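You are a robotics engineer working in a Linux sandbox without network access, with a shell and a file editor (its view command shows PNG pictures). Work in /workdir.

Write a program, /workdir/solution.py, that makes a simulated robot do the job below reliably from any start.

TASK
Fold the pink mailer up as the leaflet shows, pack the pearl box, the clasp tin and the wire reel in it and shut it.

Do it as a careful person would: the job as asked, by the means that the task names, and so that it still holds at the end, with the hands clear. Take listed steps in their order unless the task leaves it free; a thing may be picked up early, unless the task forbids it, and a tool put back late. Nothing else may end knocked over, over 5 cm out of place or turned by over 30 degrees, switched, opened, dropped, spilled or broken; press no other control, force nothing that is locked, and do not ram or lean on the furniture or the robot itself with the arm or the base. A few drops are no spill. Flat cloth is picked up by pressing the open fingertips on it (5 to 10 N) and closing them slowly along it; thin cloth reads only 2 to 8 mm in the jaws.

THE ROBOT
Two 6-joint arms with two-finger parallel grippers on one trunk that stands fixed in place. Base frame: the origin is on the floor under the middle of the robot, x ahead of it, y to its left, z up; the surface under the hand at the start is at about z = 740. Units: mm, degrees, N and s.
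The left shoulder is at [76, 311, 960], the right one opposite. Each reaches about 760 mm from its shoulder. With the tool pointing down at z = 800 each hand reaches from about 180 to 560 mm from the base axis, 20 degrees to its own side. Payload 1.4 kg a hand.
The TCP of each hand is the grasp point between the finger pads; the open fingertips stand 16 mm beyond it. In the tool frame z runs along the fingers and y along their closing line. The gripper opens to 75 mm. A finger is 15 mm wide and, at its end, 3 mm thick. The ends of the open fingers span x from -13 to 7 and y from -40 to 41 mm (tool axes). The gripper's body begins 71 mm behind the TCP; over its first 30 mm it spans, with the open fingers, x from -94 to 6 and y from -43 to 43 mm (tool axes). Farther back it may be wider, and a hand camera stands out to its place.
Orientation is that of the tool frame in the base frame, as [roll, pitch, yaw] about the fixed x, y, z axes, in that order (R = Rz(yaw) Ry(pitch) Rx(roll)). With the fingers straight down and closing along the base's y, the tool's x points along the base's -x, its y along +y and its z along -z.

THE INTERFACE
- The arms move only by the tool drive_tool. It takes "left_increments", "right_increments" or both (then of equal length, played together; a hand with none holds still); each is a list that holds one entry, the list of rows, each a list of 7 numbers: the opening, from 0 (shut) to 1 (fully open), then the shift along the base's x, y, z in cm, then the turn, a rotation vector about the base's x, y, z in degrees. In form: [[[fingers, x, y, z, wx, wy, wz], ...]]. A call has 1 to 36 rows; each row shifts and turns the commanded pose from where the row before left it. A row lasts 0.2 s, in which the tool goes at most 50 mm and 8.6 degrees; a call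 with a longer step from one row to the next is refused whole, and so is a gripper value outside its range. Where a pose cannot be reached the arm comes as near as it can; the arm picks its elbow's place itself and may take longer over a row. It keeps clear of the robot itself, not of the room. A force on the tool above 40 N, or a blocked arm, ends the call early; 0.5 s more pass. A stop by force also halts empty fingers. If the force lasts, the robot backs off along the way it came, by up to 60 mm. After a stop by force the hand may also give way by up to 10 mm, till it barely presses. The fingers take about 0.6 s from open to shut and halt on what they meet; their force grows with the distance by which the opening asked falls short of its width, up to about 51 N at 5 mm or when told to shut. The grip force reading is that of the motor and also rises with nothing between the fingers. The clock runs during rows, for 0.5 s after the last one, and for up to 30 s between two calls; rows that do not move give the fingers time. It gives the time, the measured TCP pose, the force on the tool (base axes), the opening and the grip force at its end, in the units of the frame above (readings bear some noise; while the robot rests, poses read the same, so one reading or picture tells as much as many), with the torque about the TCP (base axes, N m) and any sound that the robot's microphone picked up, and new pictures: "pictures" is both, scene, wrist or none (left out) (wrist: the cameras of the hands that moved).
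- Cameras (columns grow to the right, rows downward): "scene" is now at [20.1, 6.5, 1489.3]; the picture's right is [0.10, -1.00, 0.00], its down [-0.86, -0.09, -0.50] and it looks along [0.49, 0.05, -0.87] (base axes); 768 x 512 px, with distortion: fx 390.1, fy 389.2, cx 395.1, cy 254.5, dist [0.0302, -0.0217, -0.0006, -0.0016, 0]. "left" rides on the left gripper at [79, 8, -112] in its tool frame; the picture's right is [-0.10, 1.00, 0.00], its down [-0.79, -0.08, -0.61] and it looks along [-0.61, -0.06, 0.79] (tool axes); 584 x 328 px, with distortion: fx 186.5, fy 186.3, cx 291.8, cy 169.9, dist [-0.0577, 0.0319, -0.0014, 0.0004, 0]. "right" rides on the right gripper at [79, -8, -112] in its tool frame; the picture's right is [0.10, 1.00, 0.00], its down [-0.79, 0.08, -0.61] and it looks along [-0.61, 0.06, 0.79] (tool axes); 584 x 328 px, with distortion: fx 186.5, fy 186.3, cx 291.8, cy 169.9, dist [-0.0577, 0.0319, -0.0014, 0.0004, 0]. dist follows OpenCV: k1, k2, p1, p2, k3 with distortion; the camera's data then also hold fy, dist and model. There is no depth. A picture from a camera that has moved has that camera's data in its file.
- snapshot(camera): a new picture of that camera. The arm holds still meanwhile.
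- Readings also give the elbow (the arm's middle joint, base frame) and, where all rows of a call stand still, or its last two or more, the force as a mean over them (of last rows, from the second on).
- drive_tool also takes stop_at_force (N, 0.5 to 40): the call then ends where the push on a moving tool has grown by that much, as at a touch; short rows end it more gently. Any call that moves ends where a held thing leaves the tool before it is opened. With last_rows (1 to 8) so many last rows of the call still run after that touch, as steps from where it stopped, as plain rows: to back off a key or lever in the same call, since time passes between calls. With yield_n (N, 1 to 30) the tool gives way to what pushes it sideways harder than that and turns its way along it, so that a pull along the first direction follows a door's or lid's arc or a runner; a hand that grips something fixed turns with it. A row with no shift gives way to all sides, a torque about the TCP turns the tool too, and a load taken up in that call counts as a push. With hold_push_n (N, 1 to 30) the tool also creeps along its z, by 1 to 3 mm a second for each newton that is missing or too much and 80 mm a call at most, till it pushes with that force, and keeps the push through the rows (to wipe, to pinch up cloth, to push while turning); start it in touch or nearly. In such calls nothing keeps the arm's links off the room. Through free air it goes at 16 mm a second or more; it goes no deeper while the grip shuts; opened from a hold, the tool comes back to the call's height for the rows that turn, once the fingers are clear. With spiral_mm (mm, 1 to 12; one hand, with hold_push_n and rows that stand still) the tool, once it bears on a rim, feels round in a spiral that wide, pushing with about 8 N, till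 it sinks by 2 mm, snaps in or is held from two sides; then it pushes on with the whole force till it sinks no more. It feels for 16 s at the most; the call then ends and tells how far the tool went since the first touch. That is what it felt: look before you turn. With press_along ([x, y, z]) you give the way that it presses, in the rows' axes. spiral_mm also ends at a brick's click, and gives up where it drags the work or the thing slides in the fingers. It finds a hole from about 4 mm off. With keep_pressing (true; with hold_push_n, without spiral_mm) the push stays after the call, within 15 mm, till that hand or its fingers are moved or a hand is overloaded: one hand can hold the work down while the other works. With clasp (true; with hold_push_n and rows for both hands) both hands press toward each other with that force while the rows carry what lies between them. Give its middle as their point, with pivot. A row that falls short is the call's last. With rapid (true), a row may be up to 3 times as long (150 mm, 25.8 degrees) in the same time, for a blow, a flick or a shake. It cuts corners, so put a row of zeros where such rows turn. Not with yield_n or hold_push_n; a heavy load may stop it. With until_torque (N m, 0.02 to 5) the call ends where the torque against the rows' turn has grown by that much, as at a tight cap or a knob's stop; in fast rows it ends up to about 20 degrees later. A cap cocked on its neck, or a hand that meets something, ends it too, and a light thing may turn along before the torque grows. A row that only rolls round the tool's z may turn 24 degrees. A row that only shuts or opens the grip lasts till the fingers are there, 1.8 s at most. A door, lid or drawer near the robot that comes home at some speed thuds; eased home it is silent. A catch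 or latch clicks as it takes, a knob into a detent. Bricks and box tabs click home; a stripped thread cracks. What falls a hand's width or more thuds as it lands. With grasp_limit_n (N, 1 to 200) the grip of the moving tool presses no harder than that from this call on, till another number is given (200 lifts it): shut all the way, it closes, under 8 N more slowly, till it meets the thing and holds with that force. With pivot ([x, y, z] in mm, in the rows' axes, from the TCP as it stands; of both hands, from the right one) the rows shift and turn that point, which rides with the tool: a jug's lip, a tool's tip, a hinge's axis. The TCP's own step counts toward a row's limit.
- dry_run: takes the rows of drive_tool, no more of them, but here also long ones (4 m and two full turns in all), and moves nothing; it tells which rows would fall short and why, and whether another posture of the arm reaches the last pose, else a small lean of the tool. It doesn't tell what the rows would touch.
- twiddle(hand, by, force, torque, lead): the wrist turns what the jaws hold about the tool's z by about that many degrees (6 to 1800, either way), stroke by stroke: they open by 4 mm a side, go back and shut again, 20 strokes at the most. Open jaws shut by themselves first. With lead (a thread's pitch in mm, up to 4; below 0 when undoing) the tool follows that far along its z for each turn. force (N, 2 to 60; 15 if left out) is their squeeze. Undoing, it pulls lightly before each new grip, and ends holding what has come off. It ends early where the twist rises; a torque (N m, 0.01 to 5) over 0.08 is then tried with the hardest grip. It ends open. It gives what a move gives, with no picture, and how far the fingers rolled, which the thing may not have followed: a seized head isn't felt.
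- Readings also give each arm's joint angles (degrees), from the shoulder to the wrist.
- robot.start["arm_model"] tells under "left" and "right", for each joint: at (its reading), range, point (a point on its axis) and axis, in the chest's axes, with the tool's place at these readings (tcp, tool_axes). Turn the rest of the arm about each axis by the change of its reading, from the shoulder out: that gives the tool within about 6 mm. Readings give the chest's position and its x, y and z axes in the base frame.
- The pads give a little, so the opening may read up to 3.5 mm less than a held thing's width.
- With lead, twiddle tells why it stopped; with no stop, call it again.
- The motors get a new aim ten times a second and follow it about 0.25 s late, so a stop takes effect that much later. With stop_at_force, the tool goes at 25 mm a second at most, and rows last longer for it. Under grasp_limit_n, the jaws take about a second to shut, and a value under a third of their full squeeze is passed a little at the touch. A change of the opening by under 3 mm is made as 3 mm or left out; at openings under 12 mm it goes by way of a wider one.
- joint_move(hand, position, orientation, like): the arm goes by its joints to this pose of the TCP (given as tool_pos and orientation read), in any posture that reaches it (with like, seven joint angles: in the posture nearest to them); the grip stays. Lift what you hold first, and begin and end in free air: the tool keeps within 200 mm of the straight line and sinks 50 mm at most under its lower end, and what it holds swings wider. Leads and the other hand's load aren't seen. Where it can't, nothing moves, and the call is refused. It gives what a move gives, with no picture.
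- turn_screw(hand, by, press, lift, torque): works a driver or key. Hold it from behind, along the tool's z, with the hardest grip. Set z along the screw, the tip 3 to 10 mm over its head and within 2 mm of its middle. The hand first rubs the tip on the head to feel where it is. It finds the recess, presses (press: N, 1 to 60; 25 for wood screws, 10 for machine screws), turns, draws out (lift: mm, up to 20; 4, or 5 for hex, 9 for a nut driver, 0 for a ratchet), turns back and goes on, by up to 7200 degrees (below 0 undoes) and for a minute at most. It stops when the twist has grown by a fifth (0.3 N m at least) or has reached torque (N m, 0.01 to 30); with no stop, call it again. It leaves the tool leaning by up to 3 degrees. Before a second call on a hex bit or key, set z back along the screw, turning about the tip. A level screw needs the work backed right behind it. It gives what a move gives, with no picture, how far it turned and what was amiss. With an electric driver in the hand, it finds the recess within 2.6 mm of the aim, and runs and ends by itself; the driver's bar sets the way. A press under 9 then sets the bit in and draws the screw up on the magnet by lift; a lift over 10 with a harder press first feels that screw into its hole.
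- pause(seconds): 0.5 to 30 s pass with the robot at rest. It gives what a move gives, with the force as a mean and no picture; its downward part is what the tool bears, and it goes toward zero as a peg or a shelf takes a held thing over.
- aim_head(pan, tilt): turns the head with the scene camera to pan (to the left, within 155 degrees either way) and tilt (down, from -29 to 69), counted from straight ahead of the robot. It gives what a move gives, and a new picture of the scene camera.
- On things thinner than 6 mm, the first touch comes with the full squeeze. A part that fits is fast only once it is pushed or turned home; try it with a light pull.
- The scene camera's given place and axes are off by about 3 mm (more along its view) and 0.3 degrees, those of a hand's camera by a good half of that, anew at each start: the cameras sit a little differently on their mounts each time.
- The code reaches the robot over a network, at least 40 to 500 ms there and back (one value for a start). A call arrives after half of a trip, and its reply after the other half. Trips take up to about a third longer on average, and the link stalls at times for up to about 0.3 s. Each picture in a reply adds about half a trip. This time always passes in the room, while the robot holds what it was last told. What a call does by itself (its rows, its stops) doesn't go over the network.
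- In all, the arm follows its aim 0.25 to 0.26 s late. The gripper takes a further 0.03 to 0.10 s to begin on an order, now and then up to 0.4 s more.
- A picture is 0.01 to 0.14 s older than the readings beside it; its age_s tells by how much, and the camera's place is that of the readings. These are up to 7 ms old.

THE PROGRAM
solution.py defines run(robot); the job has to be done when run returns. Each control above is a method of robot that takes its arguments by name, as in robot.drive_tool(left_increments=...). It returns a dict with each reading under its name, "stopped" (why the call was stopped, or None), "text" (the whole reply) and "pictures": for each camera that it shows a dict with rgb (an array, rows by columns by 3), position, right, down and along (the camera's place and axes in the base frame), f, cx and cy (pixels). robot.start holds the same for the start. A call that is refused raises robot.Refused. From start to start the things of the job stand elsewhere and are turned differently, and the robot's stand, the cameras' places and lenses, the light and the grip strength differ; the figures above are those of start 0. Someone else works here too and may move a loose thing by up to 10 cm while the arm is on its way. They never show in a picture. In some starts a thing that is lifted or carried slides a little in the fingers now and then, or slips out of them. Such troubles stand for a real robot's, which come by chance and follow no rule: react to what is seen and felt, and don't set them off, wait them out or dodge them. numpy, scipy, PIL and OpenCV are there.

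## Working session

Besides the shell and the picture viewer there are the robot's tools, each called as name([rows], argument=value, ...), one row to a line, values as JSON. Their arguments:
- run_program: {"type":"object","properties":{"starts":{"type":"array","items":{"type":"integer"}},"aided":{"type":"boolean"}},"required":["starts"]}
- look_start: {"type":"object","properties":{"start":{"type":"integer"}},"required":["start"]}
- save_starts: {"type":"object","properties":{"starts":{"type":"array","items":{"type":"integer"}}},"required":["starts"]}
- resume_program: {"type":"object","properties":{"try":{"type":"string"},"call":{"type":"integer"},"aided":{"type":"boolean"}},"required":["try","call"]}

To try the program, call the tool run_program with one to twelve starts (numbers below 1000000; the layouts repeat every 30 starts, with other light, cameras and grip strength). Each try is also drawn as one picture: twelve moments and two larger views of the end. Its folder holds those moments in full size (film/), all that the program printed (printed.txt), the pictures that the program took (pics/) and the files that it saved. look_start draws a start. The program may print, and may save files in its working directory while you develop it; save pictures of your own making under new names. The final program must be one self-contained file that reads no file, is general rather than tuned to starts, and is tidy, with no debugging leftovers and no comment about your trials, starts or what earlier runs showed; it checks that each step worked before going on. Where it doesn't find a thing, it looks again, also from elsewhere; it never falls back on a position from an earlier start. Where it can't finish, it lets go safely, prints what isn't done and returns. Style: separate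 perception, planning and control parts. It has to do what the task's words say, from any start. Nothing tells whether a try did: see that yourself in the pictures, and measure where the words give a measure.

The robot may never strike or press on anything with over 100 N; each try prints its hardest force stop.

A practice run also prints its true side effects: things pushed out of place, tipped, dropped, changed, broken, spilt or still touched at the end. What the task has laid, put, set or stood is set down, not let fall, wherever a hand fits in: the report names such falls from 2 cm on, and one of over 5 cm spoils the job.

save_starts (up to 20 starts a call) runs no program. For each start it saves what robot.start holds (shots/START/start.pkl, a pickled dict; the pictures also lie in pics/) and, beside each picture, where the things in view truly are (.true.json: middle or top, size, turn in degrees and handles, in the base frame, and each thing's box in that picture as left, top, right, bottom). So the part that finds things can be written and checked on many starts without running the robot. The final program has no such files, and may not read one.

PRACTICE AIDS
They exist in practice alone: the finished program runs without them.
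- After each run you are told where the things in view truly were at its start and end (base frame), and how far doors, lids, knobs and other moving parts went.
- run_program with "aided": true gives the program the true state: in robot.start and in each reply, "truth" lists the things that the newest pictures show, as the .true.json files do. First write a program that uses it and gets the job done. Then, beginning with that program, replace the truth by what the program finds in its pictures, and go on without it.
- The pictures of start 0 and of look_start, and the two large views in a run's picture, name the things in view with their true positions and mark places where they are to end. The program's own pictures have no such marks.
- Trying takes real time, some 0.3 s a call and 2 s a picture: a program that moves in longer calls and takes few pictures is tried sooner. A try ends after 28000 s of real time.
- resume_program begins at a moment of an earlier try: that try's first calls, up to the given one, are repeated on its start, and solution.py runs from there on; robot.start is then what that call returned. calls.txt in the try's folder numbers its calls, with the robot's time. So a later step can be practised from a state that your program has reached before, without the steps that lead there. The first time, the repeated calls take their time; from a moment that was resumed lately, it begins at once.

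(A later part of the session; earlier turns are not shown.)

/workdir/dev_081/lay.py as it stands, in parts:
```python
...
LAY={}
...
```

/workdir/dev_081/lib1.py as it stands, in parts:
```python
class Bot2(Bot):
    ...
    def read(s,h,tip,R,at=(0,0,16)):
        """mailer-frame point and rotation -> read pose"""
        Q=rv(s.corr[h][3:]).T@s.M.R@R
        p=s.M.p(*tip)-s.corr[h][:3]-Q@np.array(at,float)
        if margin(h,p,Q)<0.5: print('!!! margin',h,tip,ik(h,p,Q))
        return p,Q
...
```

```bash
cd /workdir; cat dev/h.py dev/p0.py dev/clear.py dev/mk.sh dev/pr.sh dev/lay.py dev/mont.py; cat /tmp/look.py; ls; ls tries 2>/dev/null | tail -5
```

```text
import pickle, base64
np.set_printoptions(precision=1, suppress=True, linewidth=200)
def short(n):
    n=n[12:]
    return 'tuck' if 'tuck' in n else n
def abbr(n): return ''.join(w[0] for w in n.split()).upper() if ' ' in n else n
def things(r):
    t=r.get('truth',[])
    return t['things'] if isinstance(t,dict) else t
class Spy:
    def __init__(s,robot,n=0): s.robot=robot; s.start=robot.start; s.Refused=robot.Refused; s.n=n; s.log=[]; s.tag=''; s.ang={}; s.items={}; s.fresh=set(); s.M=None; s.m=None; s.x=None; s.take(robot.start)
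    def take(s,r):
        seen={}
        for x in things(r):
            if x['name']=='pink mailer': s.M=Pose(vec(*x['centre'][:2],740),turn(EZ*x['yaw'])); s.raw=(x['centre'],x['yaw'],x['tilt'])
            elif 'now' in x: s.ang[short(x['name'])]=x['now']; seen[short(x['name'])]=x
            elif 'pink' not in x['name']: s.items[x['name']]=x
        if not seen or s.M is None: return
        s.fresh=set(seen); ax=lambda n: s.M.R.T@vec(*seen[n]['axis'])
        def tilt(n,e):
            u=ax(n)*(-1 if 'right' in n else 1)*e; return np.degrees(np.arctan2(u[2],u[1]*e))
        def put(n,v):
            if n not in s.fresh and len(v): s.ang[n]=float(np.mean(v)); s.fresh.add(n)
        for end,e in END_SIGN.items(): put(end+' wall',[tilt(n,e) for n in seen if n.endswith(end+' ear')])
        if 'back wall' in s.fresh: put('lid',[wrap(tilt(n,1)-s.ang['back wall']) for n in seen if 'wing' in n])
    def __getattr__(s,k):
        def f(**kw):
            r=getattr(s.robot,k)(**kw); s.n+=1; s.take(r)
            s.log.append(dict(n=s.n,tag=s.tag,call=k,r=dict(r),errors={h:s.m[h].model.errors.copy() for h in SIDES} if s.m else None,state=s.x.state() if s.x else None))
            odd=[x for x in r['text'].split('\n') if not x.startswith(('left_','right_','chest','head','time_s','left joints','right joints','stops so far'))]
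            if odd and k!='snapshot': print('   !',s.n,' | '.join(odd)[:260])
            if r.get('stopped') and 'held thing' not in r['stopped']: raise Failure('stopped')
            return r
        return f
    def save(s): pickle.dump(s.log,open('log.pkl','wb'))
class X:
    """experiment helper, all in the mailer frame"""
    def __init__(s,robot,start=None,state=None):
        s.spy=Spy(robot); s.m=Motion(s.spy); s.spy.m=s.m; s.M=s.spy.M; s.held=None; s.spy.x=s
        if state:
            d=pickle.loads(base64.b64decode(state)); s.spy.n=d['n']; s.spy.ang=dict(d['ang'],**s.spy.ang); s.M=Pose(*d['M']); s.spy.M=s.spy.M or s.M
            if 'held' in d: h,g,way=d['held']; s.held=(h,Goal(Pose(g[0],g[1]),*g[2:]),way)
            for h in SIDES:
                a=s.m[h]; a.model.errors,a.aim,a.trim,g=d[h]; a.goal=Goal(Pose(g[0],g[1]),*g[2:])
        else:
            for h in SIDES: s.m[h].model.errors=np.array(CALIB[start][h]); s.m[h].forget_aim()
    def ckpt(s,name): print('CKPT',name,s.spy.n)
    def state(s):
        d=dict(n=s.spy.n,ang=s.spy.ang,M=(s.M.p,s.M.R))
        if s.held: h,g,way=s.held; d['held']=(h,(g.pose.p,g.pose.R,g.gap,g.force,g.contact),way)
        for h in SIDES: a=s.m[h]; g=a.goal; d[h]=(a.model.errors,a.aim,a.trim,(g.pose.p,g.pose.R,g.gap,g.force,g.contact))
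        return base64.b64encode(pickle.dumps(d)).decode()
    def W(s,h,g):
        w=g.seen_from(s.M); mg=s.m[h].model.margin(w.pose)
        if mg<2: print('   MARGIN',h,g.pose.p,s.m[h].model.joints(w.pose))
        if mg<-6: raise Failure('margin')
        return w
    def move(s,left=None,right=None,**kw): return s.m.move({h:[s.W(h,g) for g in (p if isinstance(p,list) else [p])] for h,p in ((LEFT,left),(RIGHT,right)) if p is not None},**kw)
    def travel(s,left=None,right=None,**kw): return s.m.travel({h:s.W(h,g) for h,g in ((LEFT,left),(RIGHT,right)) if g is not None},**kw)
    def goal(s,h): return s.m[h].goal.seen_from(s.M.inverse())
    def tip(s,h): return s.M.inverse()@s.m[h].tip
    def sync(s): s.see(); s.M=s.spy.M
    def see(s,*cams):
        for c in cams or ('scene',): s.spy.snapshot(camera=c)
    def show(s,tag,*hs):
        o=f'{s.spy.n} {tag}:'
        for h in hs:
            t=s.tip(h); g=s.goal(h); o+=f' {h[0]} {t.p} e{t.p-g.pose.p} r{turn_vector(t.R@g.pose.R.T)} F{s.M.R.T@s.m[h].force} g{s.m[h].gap}'
        print(o,'\n     ',*[int(v) for v in s.spy.raw[0][:2]],*[int(v) for v in s.spy.raw[1:]],' '.join(f'{abbr(k)}{v:.0f}'+'?'*(k not in s.spy.fresh) for k,v in sorted(s.spy.ang.items()) if abs(v)>1.5))
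def park(x,*hs):
    x.m.travel({h:Goal(Pose(vec(270,-SIGN[h]*400,930),tool_axes(-EZ,-EX)),0) for h in hs})
import pickle,glob,time,json,os
exec(''.join(open('/workdir/src/'+f).read() for f in ('a_geom.py','b_arm.py','c_mailer.py','d_perception.py')))
np.set_printoptions(precision=1, suppress=True, linewidth=200)
def things(r):
    t=r.get('truth',[]); return {x['name']:x for x in (t['things'] if isinstance(t,dict) else t)}
def load(run): return pickle.load(open(glob.glob(f'/workdir/runs/{run}*/log.pkl')[0],'rb'))
def overlay(view,mailer,shot=None,k=3,camera=None):
    lay=DRAWING.layers(mailer,view.picture,camera); e=view.misfit(lay,1).reshape(view.seen.shape)
    z=cv2.GaussianBlur(view.seen*view.clear,(0,0),1.0); im=np.dstack([view.clear*0.25,e+z,z]); p=view.picture
    w=np.s_[view.low[1]:view.low[1]+z.shape[0],view.low[0]:view.low[0]+z.shape[1]]
    g=np.exp(p.light[w])/200; g=np.dstack([g*np.exp(-p.warmth[w]/2),g*(1-0.25*p.pink[w]),g*np.exp(p.warmth[w]/2)])*(0.6+0.4*view.clear[...,None])
    return cv2.resize((np.clip(np.hstack([g,im]),0,1)*255).astype(np.uint8),None,fx=k,fy=k,interpolation=cv2.INTER_LINEAR)
def sheet(ims,cols,f='/workdir/pics/t.png'):
    H=max(i.shape[0] for i in ims); W=max(i.shape[1] for i in ims); ims=[np.pad(i,((0,H-i.shape[0]),(0,W-i.shape[1]),(0,0))) for i in ims]
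    while len(ims)%cols: ims.append(ims[0]*0)
    cv2.imwrite(f,np.vstack([np.hstack(ims[i:i+cols]) for i in range(0,len(ims),cols)]))
exec(open('/workdir/src/d2_calibration.py').read()); exec(open('/workdir/src/f_control.py').read())
def shoot(r,cam,models,cal=None,placing=0):
    H={h:Hand(h,r) for h in SIDES}; P=Picture(r['pictures'][cam])
    s=Sighting(None,None,P.camera,P,placing) if cam=='scene' else Sighting(cam,H[cam].q,H[cam].tcp.inverse()@P.camera,P,placing)
    if cal: P.camera=cal.camera(s)
    for h in SIDES:
        B=models[h].bodies(H[h].q,H[h].gap,3 if h==cam else 8)
        P.hide(B[:3] if h==cam else B)
    P.hide([TRUNK]) if cam=='scene' else 0
    return s
import base64
def stages(run):
    out=[]
    for e in load(run):
        if 'scene' in e['r'].get('pictures',{}) and e.get('state') and 'pink mailer' in things(e['r']):
            d=pickle.loads(base64.b64decode(e['state'])); T=things(e['r'])['pink mailer']
            models={h:ArmModel(h) for h in SIDES}
            for h in SIDES: models[h].errors=e['errors'][h]
            out.append((e['n'],e['r'],models,Mailer(on_table(*T['centre'][:2],T['yaw'])).folded({k:v for k,v in d['ang'].items() if k in PANELS})))
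    return out
def abbr(n): return ''.join(w[0] for w in n.split()).upper() if ' ' in n else n
def stages(run):
    out=[]; g={}; exec(''.join(open('/workdir/src/'+f).read() for f in ('a_geom.py','b_arm.py','c_mailer.py'))+open('/workdir/dev/h.py').read(),g)
    class R: start={}; Refused=None
    spy=g['Spy'](R); last={}
    for e in load(run):
        spy.take(e['r']); last={k:v for k,v in {**last,**e['r']}.items() if k not in('pictures','truth')}; e['r']={**last,**e['r']}
        if 'left_orientation' not in last: continue
        if 'scene' in e['r'].get('pictures',{}) and 'pink mailer' in things(e['r']):
            ang=pickle.loads(base64.b64decode(e['state']))['ang'] if e.get('state') else spy.ang; T=things(e['r'])['pink mailer']
            models={h:ArmModel(h) for h in SIDES}
            for h in SIDES: models[h].errors=e['errors'][h]
            out.append((e['n'],e['r'],models,Mailer(on_table(*T['centre'][:2],T['yaw'])).folded({k:v for k,v in ang.items() if k in PANELS})))
    return out
# offline clearance checker
exec(''.join(open('/workdir/src/'+f).read() for f in ('a_geom.py','b_arm.py','c_mailer.py','f_control.py')))
np.set_printoptions(precision=0, suppress=True, linewidth=200)
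exec(open('/workdir/dev/steps.py').read())
def MM(cx=400,cy=0,yaw=-90): return Pose(vec(cx,cy,740),turn(EZ*yaw))
def _box(x,y,z,st=9):
    g=[np.linspace(a,b,max(2,int((b-a)/st)+2)) for a,b in (x,y,z)]
    P=np.stack(np.meshgrid(*g),-1).reshape(-1,3); m=np.zeros(len(P),bool)
    for k,(a,b) in enumerate((x,y,z)): m|=(P[:,k]==a)|(P[:,k]==b)
    return P[m]
def _cyl(a,b,r,st=12):
    a=vec(*a);b=vec(*b);d=unit(b-a);u=unit(np.cross(d,vec(.3,.5,.81)));v=np.cross(d,u)
    return np.array([a+(b-a)*t+r*(u*cos(p)+v*sin(p)) for t in np.linspace(0,1,int(np.linalg.norm(b-a)/st)+2) for p in np.linspace(0,360,max(4,int(6.3*r/st)),endpoint=False)])
import functools
@functools.lru_cache(None)
def hand_parts(h,gap):
    def fing(ds):
        F=[]
        for d in ds:
            th=3+d*0.17
            for x in np.linspace(-5-0.95*d,4,int(d/7)+3):
                for y in (0,th):
                    F+=[(x,gap/2+y,-d),(x,-gap/2-y,-d)]
        return np.array(F)
    cy=-8*SIGN[h]
    return dict(tip=fing([0,4,8]),finger=fing(np.linspace(16,87,13)),body=_box((-97,3),(-43,43),(-117,-87)),motor=_cyl((-47,0,-117),(-47,0,-215),31),
                cam=np.vstack([_box((62,92),(cy-13,cy+13),(-150,-124)),_cyl((-20,0,-150),(70,cy,-138),5)]))
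def hand_pts(h,g,M):
    m=ArmModel(h); w=M@g.pose; q=m.joints(w); pts=m.chain(q)[0]; Mi=M.inverse()
    P={k:g.pose.apply(v) for k,v in hand_parts(h,g.gap).items()}
    P['wrist']=Mi.apply(_cyl(pts[4]+0.35*(pts[4]-pts[3]),pts[3]+0.4*(pts[3]-pts[4]),36)); P['fore']=Mi.apply(_cyl(pts[3],pts[3]+0.8*(pts[2]-pts[3]),36,18))
    ax=m.chain(q)[1][4]*-SIGN[h]
    P['j5']=Mi.apply(_cyl(pts[4]+ax*30,pts[4]+ax*100,31))
    return P,q
def pdist(P,name,pose):
    L=pose.inverse().apply(P); O=PANELS[name].outline[:,:2]; A=O; B=np.roll(O,-1,0); E=B-A; D=L[:,None,:2]-A
    t=np.clip((D*E).sum(-1)/(E*E).sum(-1),0,1); d=np.linalg.norm(D-t[...,None]*E,axis=-1).min(1)
    ins=(((A[:,1]>L[:,1:2])!=(B[:,1]>L[:,1:2]))&(L[:,:1]<A[:,0]+(L[:,1:2]-A[:,1])*E[:,0]/(E[:,1]+1e-9))).sum(1)%2==1
    d[ins]=0; r=np.hypot(d,L[:,2]).min()-1.5
    z=L[ins,2]
    if len(z) and z.min()<0<z.max() and r<5: r=-min(-z.min(),z.max())
    return r
def check(goals,ang={},M=MM(),tag='',thr=12,quiet=False):
    from scipy.spatial import cKDTree
    pl=Mailer(M).folded(ang).placements(); H={}; out=[]; o=''
    OL={n:pl[n].apply(PANELS[n].outline) for n in PANELS}; lo={n:v.min(0) for n,v in OL.items()}; hi={n:v.max(0) for n,v in OL.items()}
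    for h,g in goals.items():
        H[h],q=hand_pts(h,g,M); m=ArmModel(h); w=g.seen_from(M); d=1.06*m.wind_up(q,w.force,w.pose.apply(w.contact))
        mg=min(m.margin(w.pose),(q+d-JOINT_LOW).min(),(JOINT_HIGH-q-d).min(),q[2]-35)
        o+=f' {h[0]} q{q} mg{mg:.0f} wind{np.linalg.norm(m.read_tcp(q).p-m.read_tcp(q+d).p):.0f}'; out.append((mg+5,h[0]+'.joint'))
        for k,P in H[h].items():
            if k=='tip': continue
            lo_,hi_=P.min(0),P.max(0)
            if k!='finger': out.append((P[:,2].min(),f'{h[0]}.{k}-table'))
            W=M.apply(P); out.append((np.hypot(np.maximum(W[:,0]-156,0),np.maximum(abs(W[:,2]-886)-7,0)).min(),f'{h[0]}.{k}-plate'))
            for n in PANELS:
                if ((lo[n]-hi_)>35).any() or ((lo_-hi[n])>35).any(): continue
                if k=='finger' and pl[n].apply(PANELS[n].outline)[:,2].max()<4: continue
                out.append((pdist(P,n,pl[n])+(5 if k=='finger' else 0),f'{h[0]}.{k}-{n}'))
    if len(H)==2:
        T={k:cKDTree(v) for k,v in H[RIGHT].items()}
        for a,P in H[LEFT].items():
            for b in T: out.append((T[b].query(P)[0].min()-10,f'{a}-{b}'))
    for h,g in goals.items():
        w=M@g.pose; out.append(((w.apply(vec(76,0,-127))[0]-170)/2,h[0]+'.camx')); mm=ArmModel(h); out.append(((mm.chain(mm.joints(w))[0][4][0]-175)/2,h[0]+'.wx'))
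    out.sort()
    if not quiet: print(tag,o,'|',', '.join(f'{n} {d:.0f}' for d,n in out if d<thr and 'joint' not in n))
    return out
import itertools
def best(cands,f,n=5):
    res=[]
    for c in cands:
        o=sorted(sum(f(*c),[])); res.append((o[0][0],c,o[:3]))
    for r in sorted(res,key=lambda r:-r[0])[:n]: print(r[1],[(round(a),b) for a,b in r[2]])

def optimise(f,x0,sig,n=250,cap=25,seed=0,lo=None,hi=None):
    rng=np.random.default_rng(seed); x=np.array(x0,float); sig=np.array(sig,float)
    def sc(x):
        o=sorted(sum(f(*x),[])); d=np.minimum([a for a,b in o[:40]],cap); return -3*np.log(np.exp(-d/3).sum()),o
    b,o=sc(x)
    for k in range(n):
        y=x+sig*rng.normal(size=len(x))*(rng.random(len(x))<0.6)*(1-0.8*k/n)
        if lo is not None: y=np.clip(y,lo,hi)
        y=np.round(y); c,p=sc(y)
        if c>b: x,b,o=y,c,p
    print([int(v) for v in x],[(round(a),b) for a,b in o[:6]]); return x
# usage: mk.sh experiment.py [checkpoint file | run call]
cd /workdir
if [ -n "$3" ]; then python3 -c "
import pickle,glob
L=pickle.load(open(glob.glob('runs/$2_*/log.pkl')[0],'rb')); print([e for e in L if e['n']==$3][0]['state'],end='')" > /tmp/state.txt; F=/tmp/state.txt; else F=$2; fi
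{ cat src/a_geom.py src/b_arm.py src/c_mailer.py src/f_control.py dev/h.py; echo "CALIB=$(cat dev/calib.txt)"; if [ -n "$F" ]; then echo "STATE='$(cat $F)'"; else echo STATE=None; fi; cat dev/steps.py dev/$1; } > solution.py
python3 -m py_compile solution.py
# compact print of a run's log
sed -E 's/ (LBE|LFE|LIW|LOW|LWT|RBE|RFE|RIW|ROW|RWT)[0-9-]+\??//g; s/ r\[[^]]*\]//g; s/ +/ /g; s/\[ /[/g' /workdir/runs/$1_*/printed.txt | tr '\n' '|' | sed -E 's/ ?\| ([0-9]+ -?[0-9]+ -?[0-9]+ [0-9]+)/ => \1/g' | tr '|' '\n' | cut -c1-${2:-230}
exec(open('/workdir/dev/clear.py').read())
import json,glob,pickle
LAY={}
for s in range(30):
    f=glob.glob(f'/workdir/shots/{s}/pics/*scene*.true.json')[0]; t=json.load(open(f)); t=t['things'] if isinstance(t,dict) else t
    LAY[s]={x['name']:x for x in t}
import sys,glob,cv2,numpy as np
# usage: mont.py run pattern-list cols scale [gamma]
run=glob.glob(f'/workdir/runs/{sys.argv[1]}_*')[0]
fs=[]
for pat in sys.argv[2].split(','): fs+=sorted(glob.glob(f'{run}/pics/{pat}.png'))
cols=int(sys.argv[3]); sc=float(sys.argv[4]); ims=[]
for f in fs:
    im=cv2.imread(f)
    if 'scene' in f: im=cv2.resize(im[150:355,210:575],(584,328),interpolation=cv2.INTER_CUBIC)
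    im=cv2.resize(im,None,fx=sc,fy=sc,interpolation=cv2.INTER_CUBIC if sc>1 else cv2.INTER_AREA)
    im=(255*(im/255.)**0.75).astype(np.uint8)
    cv2.putText(im,f.split('/')[-1][:-4],(3,14),0,0.5,(0,255,0),1); ims.append(im)
while len(ims)%cols: ims.append(ims[0]*0)
cv2.imwrite('/workdir/pics/t.png',np.vstack([np.hstack(ims[i:i+cols]) for i in range(0,len(ims),cols)]))
import pickle, time
def slant(h,azimuth,elevation,roll=0):
    s=SIGN[h]; z=vec(-s*sin(azimuth)*cos(elevation),cos(azimuth)*cos(elevation),-sin(elevation))
    side=vec(-s*cos(azimuth),-sin(azimuth),0); below=vec(s*sin(azimuth)*sin(elevation),-cos(azimuth)*sin(elevation),-cos(elevation))
    return tool_axes(z,below*cos(roll)+side*sin(roll))
V=[[250,100,180,35,25,-70],[150,-40,120,35,75,-80],[240,-100,200,85,30,95],[130,0,120,105,85,100],[130,40,60,40,70,-90],[130,60,100,105,55,20],[200,-100,110,90,30,55],[150,-30,160,15,25,-50],[140,-120,120,0,85,45]]
def run(robot):
    t0=time.time(); m=Motion(robot); L=[]; M=Pose(vec(410,0,740),turn(EZ*-90))
    clear={h:Goal(Pose(vec(255,-SIGN[h]*470,985),tool_axes(-EZ,-EX)),75) for h in SIDES}
    m.travel(clear)
    L.append(dict(r=dict(robot.aim_head(pan=0,tilt=55))))
    for v in V:
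        m.travel({h:Goal(M@Pose(vec(SIGN[h]*v[0],v[1],v[2]),slant(h,*v[3:])),75) for h in SIDES},rest=2,pictures='wrist')
        L.append(dict(r=dict(m.reply),aim={h:m[h].aim for h in SIDES}))
        if m.reply['stopped']: print(m.reply['stopped'])
    m.travel(clear,rest=1,pictures='scene'); L.append(dict(r=dict(m.reply)))
    pickle.dump(L,open('log.pkl','wb')); print('wall',t0%10000,time.time()%10000)
__pycache__
dev
dev_081
geo0.py
ortho0.py
pics
runs
shots
solution.py
src
start0
```

View /workdir/start0/pics/000_scene.png

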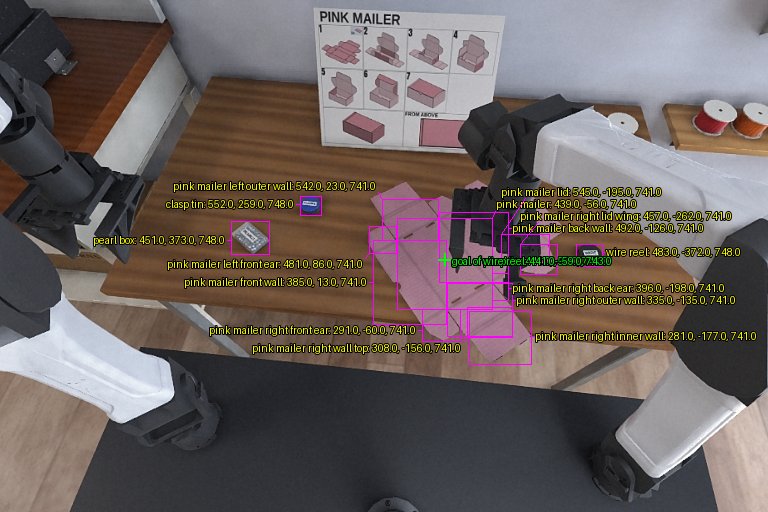

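```bash
cd /workdir; ls runs | tr '\n' ' '; ls runs/081*; python3 - <<'E'
exec(open('/workdir/dev/lay.py').read())
print(LAY[0].keys())
for s in range(30):
    L=LAY[s]; m=L['pink mailer']
    lf=[v for k,v in L.items() if 'leaflet' in k]
    print(s,[int(v) for v in m['centre'][:2]],int(m['yaw']),'|',*[f"{k[:5]} {int(L[k]['centre'][0])},{int(L[k]['centre'][1])}"+(f",{int(L[k]['yaw'])}" if k=='pearl box' else '') for k in ('pearl box','clasp tin','wire reel') if k in L],'|',[[int(v) for v in l['centre'][:2]] for l in lf])
E
```

```text
003_start8 004_start8 005_start8 006_start8 007_start8 008_start6 009_start8 010_start6 011_start8 012_start15 012_start27 012_start8 013_start8 014_start8 015_start8 016_start8 017_start8 018_start8 019_start8 020_start8 021_start8 022_start8 023_start8 024_start8 025_start15 025_start27 025_start8 026_start8 027_start8 028_start8 029_start8 030_start8 031_start8 032_start8 033_start8 034_start8 035_start8 036_start8 037_start8 038_start8 039_start8 040_start8 041_start8 042_start8 043_start8 044_start8 045_start8 046_start8 047_start8 048_start8 049_start8 050_start8 051_start8 052_start8 053_start8 054_start8 055_start8 056_start8 057_start8 058_start8 059_start8 060_start8 061_start8 062_start8 063_start8 064_start8 065_start8 066_start8 067_start8 068_start8 069_start8 070_start8 071_start8 072_start8 073_start8 074_start8 075_start8 076_start8 077_start8 078_start8 079_start8 080_start8 081_start8 082_start0 082_start1 082_start12 082_start19 082_start2 082_start3 083_start15 083_start27 083_start8 calls.txt
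film
film.png
log.pkl
pics
printed.txt
solution.py
dict_keys(['pink mailer', 'pearl box', 'pink mailer inside', 'clasp tin', 'wire reel', 'pink mailer right outer wall', 'pink mailer right front ear', 'pink mailer right wall top', 'pink mailer right inner wall', 'pink mailer right back ear', 'pink mailer front wall', 'pink mailer back wall', 'pink mailer right lid wing', 'pink mailer lid', 'pink mailer left front ear', 'pink mailer left outer wall'])
0 [439, -56] -143 | pearl 451,373,-125 clasp 552,259 wire  483,-372 | []
1 [311, -32] -104 | pearl 287,280,-44 clasp 491,281 wire  413,-388 | []
2 [440, -151] 79 | pearl 343,224,34 clasp 603,267 wire  497,-429 | []
3 [360, 81] -101 | pearl 483,364,34 clasp 375,389 wire  511,-336 | []
4 [412, 240] -83 | pearl 485,560,31 clasp 618,470 wire  597,-83 | []
5 [428, 72] -102 | pearl 369,349,-110 clasp 556,449 wire  525,-235 | []
6 [442, 131] -94 | pearl 610,354,77 clasp 655,447 wire  646,-354 | []
7 [490, 75] -165 | pearl 447,506,77 clasp 643,252 wire  436,-293 | []
8 [394, -21] -88 | pearl 666,266,91 clasp 423,296 wire  491,-398 | []
9 [456, -15] 61 | pearl 421,261,63 clasp 632,221 wire  372,-323 | []
10 [480, -68] 39 | pearl 454,230,-20 clasp 325,265 wire  497,-289 | []
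11 [335, -54] -119 | pearl 406,259,15 clasp 287,359 wire  379,-328 | []
12 [453, 6] -57 | pearl 408,301,171 clasp 447,446 wire  376,-349 | []
13 [415, 95] -101 | pearl 334,420,-74 clasp 538,354 wire  614,-211 | []
14 [481, 78] -67 | pearl 530,351,139 clasp 686,318 wire  553,-277 | []
15 [456, -76] -89 | pearl 487,252,-167 clasp 580,187 wire  545,-350 | []
16 [535, 64] 75 | pearl 430,474,97 clasp 644,459 wire  543,-274 | []
17 [317, 115] -115 | pearl 322,391,169 clasp 519,353 wire  263,-182 | []
18 [462, 139] -73 | pearl 505,459,-12 clasp 645,379 wire  630,-77 | []
19 [495, 124] -179 | pearl 552,452,-154 clasp 415,384 wire  554,-263 | []
20 [439, -25] -62 | pearl 438,298,172 clasp 599,336 wire  419,-265 | []
21 [466, 149] 164 | pearl 557,383,42 clasp 337,443 wire  317,-226 | []
22 [427, 71] -114 | pearl 433,429,96 clasp 325,268 wire  470,-259 | []
23 [462, 33] -136 | pearl 612,365,-67 clasp 452,272 wire  447,-290 | []
24 [461, -42] -125 | pearl 341,184,-98 clasp 598,325 wire  487,-345 | []
25 [511, 191] 33 | pearl 383,567,-57 clasp 539,522 wire  467,-198 | []
26 [384, 91] -101 | pearl 293,481,-104 clasp 301,369 wire  452,-239 | []
27 [449, -20] -85 | pearl 375,267,97 clasp 408,431 wire  524,-398 | []
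28 [327, 26] -67 | pearl 367,294,52 clasp 391,425 wire  443,-224 | []
29 [473, 31] -65 | pearl 410,314,-34 clasp 635,306 wire  630,-265 | []
```

```bash
cd /workdir; for r in 042 046; do echo "== $r"; awk '/^def run/{f=1} f' runs/${r}_*/solution.py | cut -c1-260; sh dev/pr.sh $r 170 | head -32; done; grep -n -A16 "^def back_wall1" runs/042_*/solution.py | cut -c1-250
```

```text
== 042
def run(robot):
    x=X(robot,8,STATE); A=(8,16,25,34,44); h=RIGHT
    try:
        park(x,LEFT,RIGHT); x.sync()
        shove(x,station(395,0,-90),skip=(7,)); park(x,LEFT,RIGHT); x.sync(); x.show('st')
        pinch2(x,RIGHT,vec(230,0,0),EX,62,slant(RIGHT,0,68),A,off=7); x.sync()
        pinch2(x,RIGHT,vec(40,-119.5,0),-EY,63,slant(RIGHT,90,65),A,off=7); park(x,RIGHT); x.sync()
        pinch2(x,LEFT,vec(-230,0,0),-EX,62,slant(LEFT,0,68),A,off=7); park(x,LEFT); x.sync(); x.show('end'); x.ckpt('pinched')
        front_wall(x,trace=False); park(x,LEFT,RIGHT); x.sync(); x.show('end'); x.ckpt('front')
        back_wall1(x); x.sync(); x.show('end'); x.ckpt('back1')
    finally: x.spy.save()
shove 1 (0, 5, 88, 88) want [395. 0.] -90 l e[-0.3 -1.3 1.1] F[-2.2 3.5 -7.5] r e[-0.4 1.5 1.1] F[2.6 2.6 -3.5]
33 st:
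 [396.0, -14.0, 742.0] -91.0 0 RLW17
pinch 67.5 59.8 [2.3 4.7 -16.9]
pinch 68.2 0.0 [1. 2.7 -13.4]
pinch 66.0 62.0 [1.3 -4.2 -17.6]
60 end:
 [382.0, -12.0, 742.0] -93.0 0 FW15 RLW17
CKPT pinched 60
63 hold: l [1.7 25.6 4.3] e[1.7 0.6 1.3] F[2.3 -2.8 -17.3] g0.0
 [382.0, -12.0, 741.0] -93.0 0 FW15 RLW17
77 held: r [25.2 -13.2 30. ] e[-9.8 3.5 2.2] F[2.9 5.6 -11.4] g0.0 l [1.9 26. 4.2] e[1.9 1. 1.2] F[1.2 -2.3 -16.2] g0.0
 [382.0, -13.0, 741.0] -93.0 0 FW148 RLW17
79 off: r [36.1 -76.5 108.5] e[1.1 -0.5 -0.5] F[2.4 -1.4 0.6] g0.0
 [382.0, -13.0, 741.0] -93.0 0 FW88 RLW17
82 end:
 [382.0, -13.0, 742.0] -93.0 0 FW88 RLW17
CKPT front 82
87 hold: l [17.5 -12.9 4.6] e[2.5 -0.9 1.6] F[-0.1 0.9 -17.1] g0.0
 [382.0, -13.0, 741.0] -93.0 0 FW88 RLW17
94 under: r [122.9 189.4 8.3] e[0.9 0.1 -0.9] F[-1.2 -3.4 2.4] g0.0
 [382.0, -13.0, 741.0] -93.0 0 FW88 RLW21
96 (128, 13, 105, 75, 24, 0.7): r [111.1 185.2 27.7] e[6.1 3.9 -2.6] F[-1. -5.9 4. ] g0.0
 [382.0, -13.0, 741.0] -93.0 0 FW88 RLW37 BW3
98 (105, 24, 84, 82, 20, 1.5): r [98.4 163.3 39.4] e[14.4 10.8 -4.8] F[-2.1 -1.6 2.9] g0.0
 [382.0, -13.0, 741.0] -92.0 0 FW88 RLW40 BW13 lid6
100 (75, 34, 78, 86, 20, 2.5): r [94. 134.6 41.4] e[16. 16. -2.] F[-3.3 -5.3 2.9] g0.0
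 [382.0, -13.0, 741.0] -92.0 0 FW88 RLW36 BW24 lid6
102 (56, 45, 76, 88, 20, 3.5): r [88.4 112.4 41.6] e[12.4 16.3 0.5] F[-4.5 -4.7 3.6] g0.0
 [382.0, -12.0, 741.0] -92.0 0 FW88 RLW30 BW36
104 (52, 62, 76, 92, 22, 4.5): r [87.9 99.6 53.7] e[11.9 18.6 6.2] F[-4.2 -6.8 0.3] g0.0
 [382.0, -12.0, 741.0] -92.0 0 FW88 RLW27 BW52
== 046
def run(robot):
    x=X(robot,8,STATE); A=(8,16,25,34,44); h=RIGHT
    try:
        x.sync(); x.show('go')
        back_wall1(x); park(x,LEFT,RIGHT); x.sync(); x.show('end'); x.ckpt('back1')
        shove(x,station(440,0,-90),skip=(0,1,3,4,5,7)); park(x,LEFT,RIGHT); x.sync(); x.show('end'); x.ckpt('out')
        back_wall2(x,x.spy.ang['back wall']); park(x,LEFT,RIGHT); x.sync(); x.show('end'); x.ckpt('back')
        front_wall(x); park(x,LEFT,RIGHT); x.sync(); x.show('end'); x.ckpt('walls')
    finally: x.spy.save()
61 go:
 [382.0, -12.0, 742.0] -93.0 0 FW15 RLW17
64 hold: l [12.5 -10.1 4.7] e[2.5 -0.1 1.7] F[3.4 3.3 -16.6] g0.0
 [382.0, -12.0, 741.0] -93.0 0 FW15 RLW17
70 under: r [112. 192. 7.7] e[4. 2.7 -1.5] F[-3.3 -0.3 -0.6] g0.0
 [382.0, -12.0, 741.0] -93.0 0 FW15 RLW31
72 (133, 10, 108, 70, 27, 0.5): r [109.6 187.2 21.6] e[1.6 -0.2 -3. ] F[-1.1 -5.7 3.7] g0.0
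 [382.0, -12.0, 741.0] -92.0 0 FW15 RLW36 BW3
74 (133, 20, 108, 72, 20, 0.8): r [108.4 180.2 40.2] e[0.4 -1.3 -6.8] F[-0.5 -4.8 4.1] g0.0
 [382.0, -12.0, 741.0] -92.0 0 FW15 RLW36 BW9 lid4
76 (133, 20, 106, 74, 11, 0.8): r [107.6 180.5 43.6] e[1.6 -1. -3.4] F[-2.2 -0.3 1.6] g0.0
 [382.0, -12.0, 741.0] -92.0 0 FW15 RLW38 BW10 lid5
78 (125, 20, 72, 76, 11, 0.9): r [83.9 184. 43.3] e[11.9 10. -0.9] F[-2.9 -0.2 0.9] g0.0
 [383.0, -9.0, 741.0] -88.0 0 FW15 RLW42 BW12 lid6
80 (100, 28, 70, 80, 13, 1.4): r [82.1 161. 44.2] e[12.1 16.2 -4.3] F[-1.9 -3.1 2.7] g0.0
 [383.0, -9.0, 741.0] -88.0 0 FW15 RLW38 BW18 lid8
82 (76, 38, 70, 84, 16, 2.3): r [82.2 132.5 48.2] e[12.2 16.1 -0.1] F[-1.8 -5.4 3.1] g0.0
 [383.0, -9.0, 741.0] -88.0 0 FW15 RLW35 BW32 lid5
84 (56, 52, 70, 87, 19, 3.4): r [67.6 82.8 49.1] e[-2.4 -8.1 3.4] F[1.2 -1.6 2.3] g0.0
 [383.0, -9.0, 741.0] -88.0 0 FW15 RLW22 BW8
86 (54, 70, 70, 92, 22, 4): r [66.6 57.4 60.2] e[-3.4 -17.6 7.9] F[-0.4 -3.4 1.8] g0.0
 [383.0, -9.0, 741.0] -88.0 0 FW15 RLW22 BW8
88 (54, 88, 70, 96, 25, 4.3): r [68.4 36.8 55.8] e[-1.6 -21.6 0.3] F[0.6 -1.7 2.2] g0.0
 [383.0, -9.0, 741.0] -88.0 0 FW15 RLW22 BW8
91 off: r [173.4 100. 45.3] e[1.4 -2.3 0.2] F[1.7 1.7 -0.2] g0.0
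 [383.0, -9.0, 741.0] -88.0 0 FW15 RLW22 BW9
94 end:
 [385.0, -9.0, 750.0] -88.0 8 FW15 RLW22 BW9
CKPT back1 94
shove 1 (2, 6, 88, 88) want [440. -0.] -90 l e[7.3 -2.2 1.1] F[3.5 -0.6 -3.5] r e[6.9 0.9 0.6] F[7. 3.1 -6.8]
102 end:
 [434.0, -1.0, 742.0] -89.0 0 FW15 RLW22 BW11
630:def back_wall1(x,trace=True):
631-    h=RIGHT
632-    hold(x,LEFT,(15,-12),slant(LEFT,50,70,-40))
633-    R=slant(h,86,36,90)
634-    x.travel(right=G((180,92,70),R)); x.move(right=G((156,92,8),R)); x.m.settle(h)
635-    x.move(right=[G((140,92,8),R),G((120,92,8),R,0,(-0.5,0,0.7)),G((106,92,9),R,0,(-0.5,0,1.2))],speed=40,keep_trim=True)
636-    if trace: x.see(); x.show('under',h)
637-    for seq in ((15,30),(40,50),(62,75),(90,102)):
638-        x.move(right=[back_goal(a) for a in seq],speed=70)
639-        if trace: x.see(); x.show(f'{seq[-1]}',h)
640-    x.spy.pause(seconds=4)
641-    g=back_goal(50,60,80)
642-    x.move(right=[back_goal(a,60) for a in (90,75,62)]+[g,Goal(g.pose.shifted(EX*90+EZ*15))],speed=80); x.see(); x.show('off',h)
643-    unhold(x,LEFT)
644-def back_wall2(x,top=152,trace=True):
645-    h=RIGHT
646-    hold(x,LEFT,(-160,-15),slant(LEFT,90,45,0),gap=70)
--
738:def back_wall1(x,trace=True):
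739-    h=RIGHT
740-    hold(x,LEFT,(15,-12),slant(LEFT,50,70,-40))
741-    g=bp(133,3.3,160,70,30)
742-    x.travel(right=Goal(g.pose.shifted(EZ*60))); x.move(right=g); x.m.settle(h)
743-    x.move(right=bp(133,3.3,122,70,30,0.3),speed=40,keep_trim=True)
744-    if trace: x.see(); x.show('under',h)
745-    for w in [(128,13,105,75,24,0.7),(105,24,84,82,20,1.5),(75,34,78,86,20,2.5),(56,45,76,88,20,3.5),(52,62,76,92,22,4.5),(50,80,74,98,30,5.2),(50,96,72,104,38,6)]:
746-        x.move(right=bp(*w),speed=60)
747-        if trace: x.see(); x.show(str(w),h)
748-    x.spy.pause(seconds=4)
749-    g=bp(52,45,76,88,25)
750-    x.move(right=[bp(50,80,74,98,30,2),bp(52,62,76,92,25,0.5),g,Goal(g.pose.shifted(EX*90+EZ*15))],speed=80); x.see(); x.show('off',h)
751-    unhold(x,LEFT)
752-def run(robot):
753-    x=X(robot,8,STATE); A=(8,16,25,34,44); h=RIGHT
754-    try:
```

```bash
cd /workdir; for r in 078 079 080 081; do echo "== $r"; awk '/^def run/{f=1} f' runs/${r}_*/solution.py | cut -c1-200 | tail -n +3; sh dev/pr.sh $r 140 | tail -n 14 | sed -E 's/e\[[^]]*\]//'; done
```

```text
== 078
    try:
        x.sync()
        forks(x); x.sync(); x.ckpt('wings')
        if x.spy.ang['lid']>18: corner(x); x.ckpt('in')
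    except Failure as e: print('FAIL',e)
    finally: x.spy.save()
451 ready: l [-122.6 16.7 131.5]  F[-0.7 1.9 0. ] g44.0 r [122.9 17.8 132.5] e[-0.2 -0.2 0.6] F[0.1 -0.7 0.1] g44.0 => 414 0
453 b 62: l [-100.4 7.6 136.1]  F[2.6 -5. 2.3] g44.0 r [100.6 9.6 133.8] e[-2.2 2.7 1.7] F[-2.3 -3.5 0.2] g44.0 => 408 -1 -90 
455 b 92: l [-86.7 7.1 134.5]  F[1.4 -0.7 0. ] g44.0 r [85.6 7.7 133.3] e[0.6 6.3 1.2] F[-1. -3.5 1.6] g44.2 => 390 0 -90 0 B
457 lid 24: l [-78. -25.6 116.3]  F[-1. -2.8 -0.9] g44.0 r [78.1 -26.9 112.2] e[-6.9 -4.1 -0.9] F[-0.6 -1.7 -0.5] g44.0 => 356
459 lid 48: l [-78.5 -41.6 88.7]  F[-0.7 -0.9 -1.3] g44.0 r [78.4 -41.7 89.2] e[-6.6 -3.2 4.7] F[-0.7 -2.3 -0.3] g44.0 => 339
462 off: l [-132.2 -29.1 105.9]  F[-1.3 0.3 1.2] g44.0 r [130.5 -30.1 102.5] e[-2. -0.9 -2. ] F[0.3 -0.3 1.1] g44.0 => 337 -8 
CKPT wings 463
== 079
    try:
        x.sync()
        take_front(x,LEFT,to=T); curl(x); x.travel(right=gate(RIGHT)); leave_front(x,LEFT); x.travel(left=gate(LEFT)); x.sync(); x.ckpt('curled')
        wings_in(x); x.sync(); x.ckpt('wings')
        if x.spy.ang['lid']>24: corner(x); x.ckpt('in')
    except Failure as e: print('FAIL',e)
    finally: x.spy.save()
423 off: r [142.1 4.2 218.4]  F[1.4 -0.7 0.8] g29.9 => 424 1 -90 0 BW91 FW90 lid-4 RLW-3 tuck53
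CKPT curled 428
435 grip: l [-126.7 62.7 136.8]  F[0.9 -0.5 0. ] g2.0 r [126.5 63.3 139.3] e[-0.5 0.4 1. ] F[0.7 1.4 0.2] g2.0 => 425 0 -89 
440 in: l [-84.1 24.5 141.4]  F[2.3 -2.1 -2.5] g2.2 r [82.7 24.8 142.9] e[-2.9 1.8 2.3] F[-3.6 0.3 -3.7] g2.2 => 422 0 -89 0 B
445 low: l [-85.5 -14.7 106.5]  F[1.3 -1.3 -5.4] g2.0 r [82.8 -15.1 107.4] e[-3.5 0.8 4. ] F[0.2 -3. -2.7] g2.0 => 428 2 -89 0
449 one: l [-85. -15.1 106.7]  F[-0.6 -1.4 -5.4] g2.0 => 427 2 -89 0 BW91 FW90 LLW91 lid30 RLW86 tuck50
CKPT wings 450
454 ready: r [11.8 -0.7 170.3]  F[-0.6 0.8 -0.3] g71.9 => 427 2 -89 0 BW91 FW90 LLW90 lid30 RLW86 tuck50
456 on: r [11.9 -1.7 163.4]  F[-0.1 -1.7 -6.3] g71.9 => 427 2 -89 0 BW91 FW90 LLW90 lid30 RLW86 tuck50
460 free: r [13.3 -3.9 150.5]  F[-0.6 -0.4 -2.5] g71.9 => 427 1 -89 0 BW91 FW90 LLW83 lid24 RLW83 tuck79
462 b: r [11.9 -6.6 131.7]  F[0.2 -1.5 -3.5] g69.3 => 427 1 -89 0 BW91 FW90 LLW83 lid23 RLW83 tuck93
464 53 78: r [9.3 -2.2 121.4]  F[-1. -2.1 -4.6] g65.3 => 425 2 -89 0 BW91 FW90 LLW81 lid22 RLW80 tuck105
 ! 465 stopped in row 3 (right hand): the held thing left the tool; the commanded pose is now the measured one
FAIL stopped
== 080
    try:
        x.sync(); lower_lid(x); x.sync(); x.ckpt('lowered')
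        if x.spy.ang['lid']>28: corner(x); x.sync(); x.ckpt('in')
        if x.spy.ang['lid']>55: press_lid(x)
    except Failure as e: print('FAIL',e)
    finally: x.spy.save()
477 50 80: r [11.3 -24.8 110.6]  F[1.5 -5.1 -2.5] g62.0 => 431 1 -89 0 BW91 FW90 LLW88 lid49 RLW88 tuck85
479 53 93: r [11.8 -28.8 101. ]  F[2.1 -0.5 -2.2] g55.2 => 431 1 -89 0 BW91 FW90 LLW88 lid56 RLW88 tuck91
481 54 106: r [12.7 -31.4 93.4]  F[1.3 -0.9 -2.8] g49.3 => 431 1 -89 0 BW91 FW90 LLW88 lid62 RLW88 tuck96
483 54 119: r [11.6 -28.6 90.3]  F[0.4 0.9 -2.2] g41.6 => 439 2 -89 0 BW91 FW91 LLW88 lid66 RLW88 tuck93
485 61 119: r [12. -32.2 78.1]  F[-1.5 2. -5. ] g41.8 => 439 2 -89 0 BW91 FW91 LLW89 lid74 RLW89 tuck90
487 67 116: r [13.8 -32.2 71.2]  F[-0. -1.3 -2.1] g44.2 => 447 2 -88 0 BW91 FW91 LLW89 lid78 RLW89 tuck77
489 off: r [10.3 -23.5 129.3]  F[-0.7 0.3 0.2] g58.3 => 455 5 -89 0 BW91 FW91 LLW88 lid56 RLW88 tuck66
CKPT in 490
493 press 72: r [2. -27.3 93.2]  F[0.7 -1.2 -2.2] g0.0 => 456 5 -89 0 BW91 FW91 LLW89 lid72 RLW89 tuck66
495 press 82: r [1.8 -31.9 76.5]  F[-1.5 2.4 -1.2] g0.0 => 455 5 -89 0 BW91 FW91 LLW89 lid83 RLW89 tuck66
497 press 92: r [1.2 -32.3 71.2]  F[-0. -1.2 -8.7] g0.0 => 455 5 -89 0 BW91 FW91 LLW89 lid86 RLW89 tuck54
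499 press 92: r [0.8 -32.4 70.9]  F[-0.3 -0.8 -13.3] g0.0 => 455 5 -89 0 BW91 FW91 LLW89 lid86 RLW89 tuck49
502 off: r [0.9 -30.1 119.4]  F[-0.3 0.4 0.6] g0.0 => 455 5 -89 0 BW91 FW91 LLW89 lid74 RLW89 tuck53
505 end: => 455 5 -89 0 BW91 FW91 LLW89 lid74 RLW89 tuck53
== 081
    try:
        x.sync(); corner(x); x.sync(); x.ckpt('in')
        if x.spy.ang['tuck']>85: press_lid(x)
    except Failure as e: print('FAIL',e)
    finally: x.spy.save()
480 44 86: r [11.8 -13.4 118.2]  F[-1.2 0. -0.5] g74.4 => 431 1 -89 0 BW91? FW90 LLW87 lid37 RLW87 tuck89
482 48 94: r [11.1 -15.1 111.8]  F[-1.1 -1.6 -4.4] g68.4 => 430 1 -89 0 BW91? FW90 LLW88 lid42 RLW88 tuck96
484 50 106: r [11.3 -16.7 105.5]  F[-0.2 -1.6 -5.7] g60.7 => 429 1 -89 0 BW91? FW90 LLW88 lid46 RLW88 tuck105
486 51 120: r [11.6 -15.2 100.9]  F[-1.4 3.2 -6.2] g51.3 => 427 2 -89 0 BW91? FW90 LLW88 lid49 RLW88 tuck118
488 59 120: r [11.8 -20. 91.2]  F[-1.6 4.1 -7. ] g51.3 => 427 2 -89 0 BW91? FW90 LLW88 lid57 RLW88 tuck118
490 66 117: r [11.3 -22. 80.9]  F[0.3 2.7 -6.8] g54.8 => 428 2 -89 0 BW91? FW90 LLW88 lid65 RLW88 tuck115
492 off: r [11. -16.2 137.7]  F[0.1 0.6 2.2] g68.6 => 434 4 -89 0 BW91? FW90 LLW88 lid63 RLW88 tuck105
CKPT in 493
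496 press 72: r [1.1 -27.2 105.3]  F[-0.2 0.5 -2.3] g0.0 => 434 4 -89 0 BW91? FW90 LLW88 lid65 RLW88 tuck105
498 press 82: r [0.8 -34.6 83.2]  F[1.4 -2. -4.1] g0.0 => 434 4 -89 0 BW91? FW90 LLW89 lid79 RLW89 tuck99
500 press 92: r [2.6 -35.4 62.9]  F[-1.2 3.2 -5.2] g0.0 => 434 4 -89 0 BW91? FW89 LLW89 lid91 RLW89 tuck88
502 press 92: r [0.6 -36.5 62.9]  F[0.9 -0.5 -11.2] g0.0 => 434 4 -89 0 BW91? FW89 LLW89 lid91 RLW89 tuck88
505 off: r [-0.3 -33.7 122.4]  F[0.8 0.1 0.9] g0.0 => 434 4 -89 0 BW91? FW89 LLW89 lid91 RLW89 tuck88
508 end: => 434 4 -89 0 BW91 FW89 LLW89 lid91 RLW89 tuck88
```

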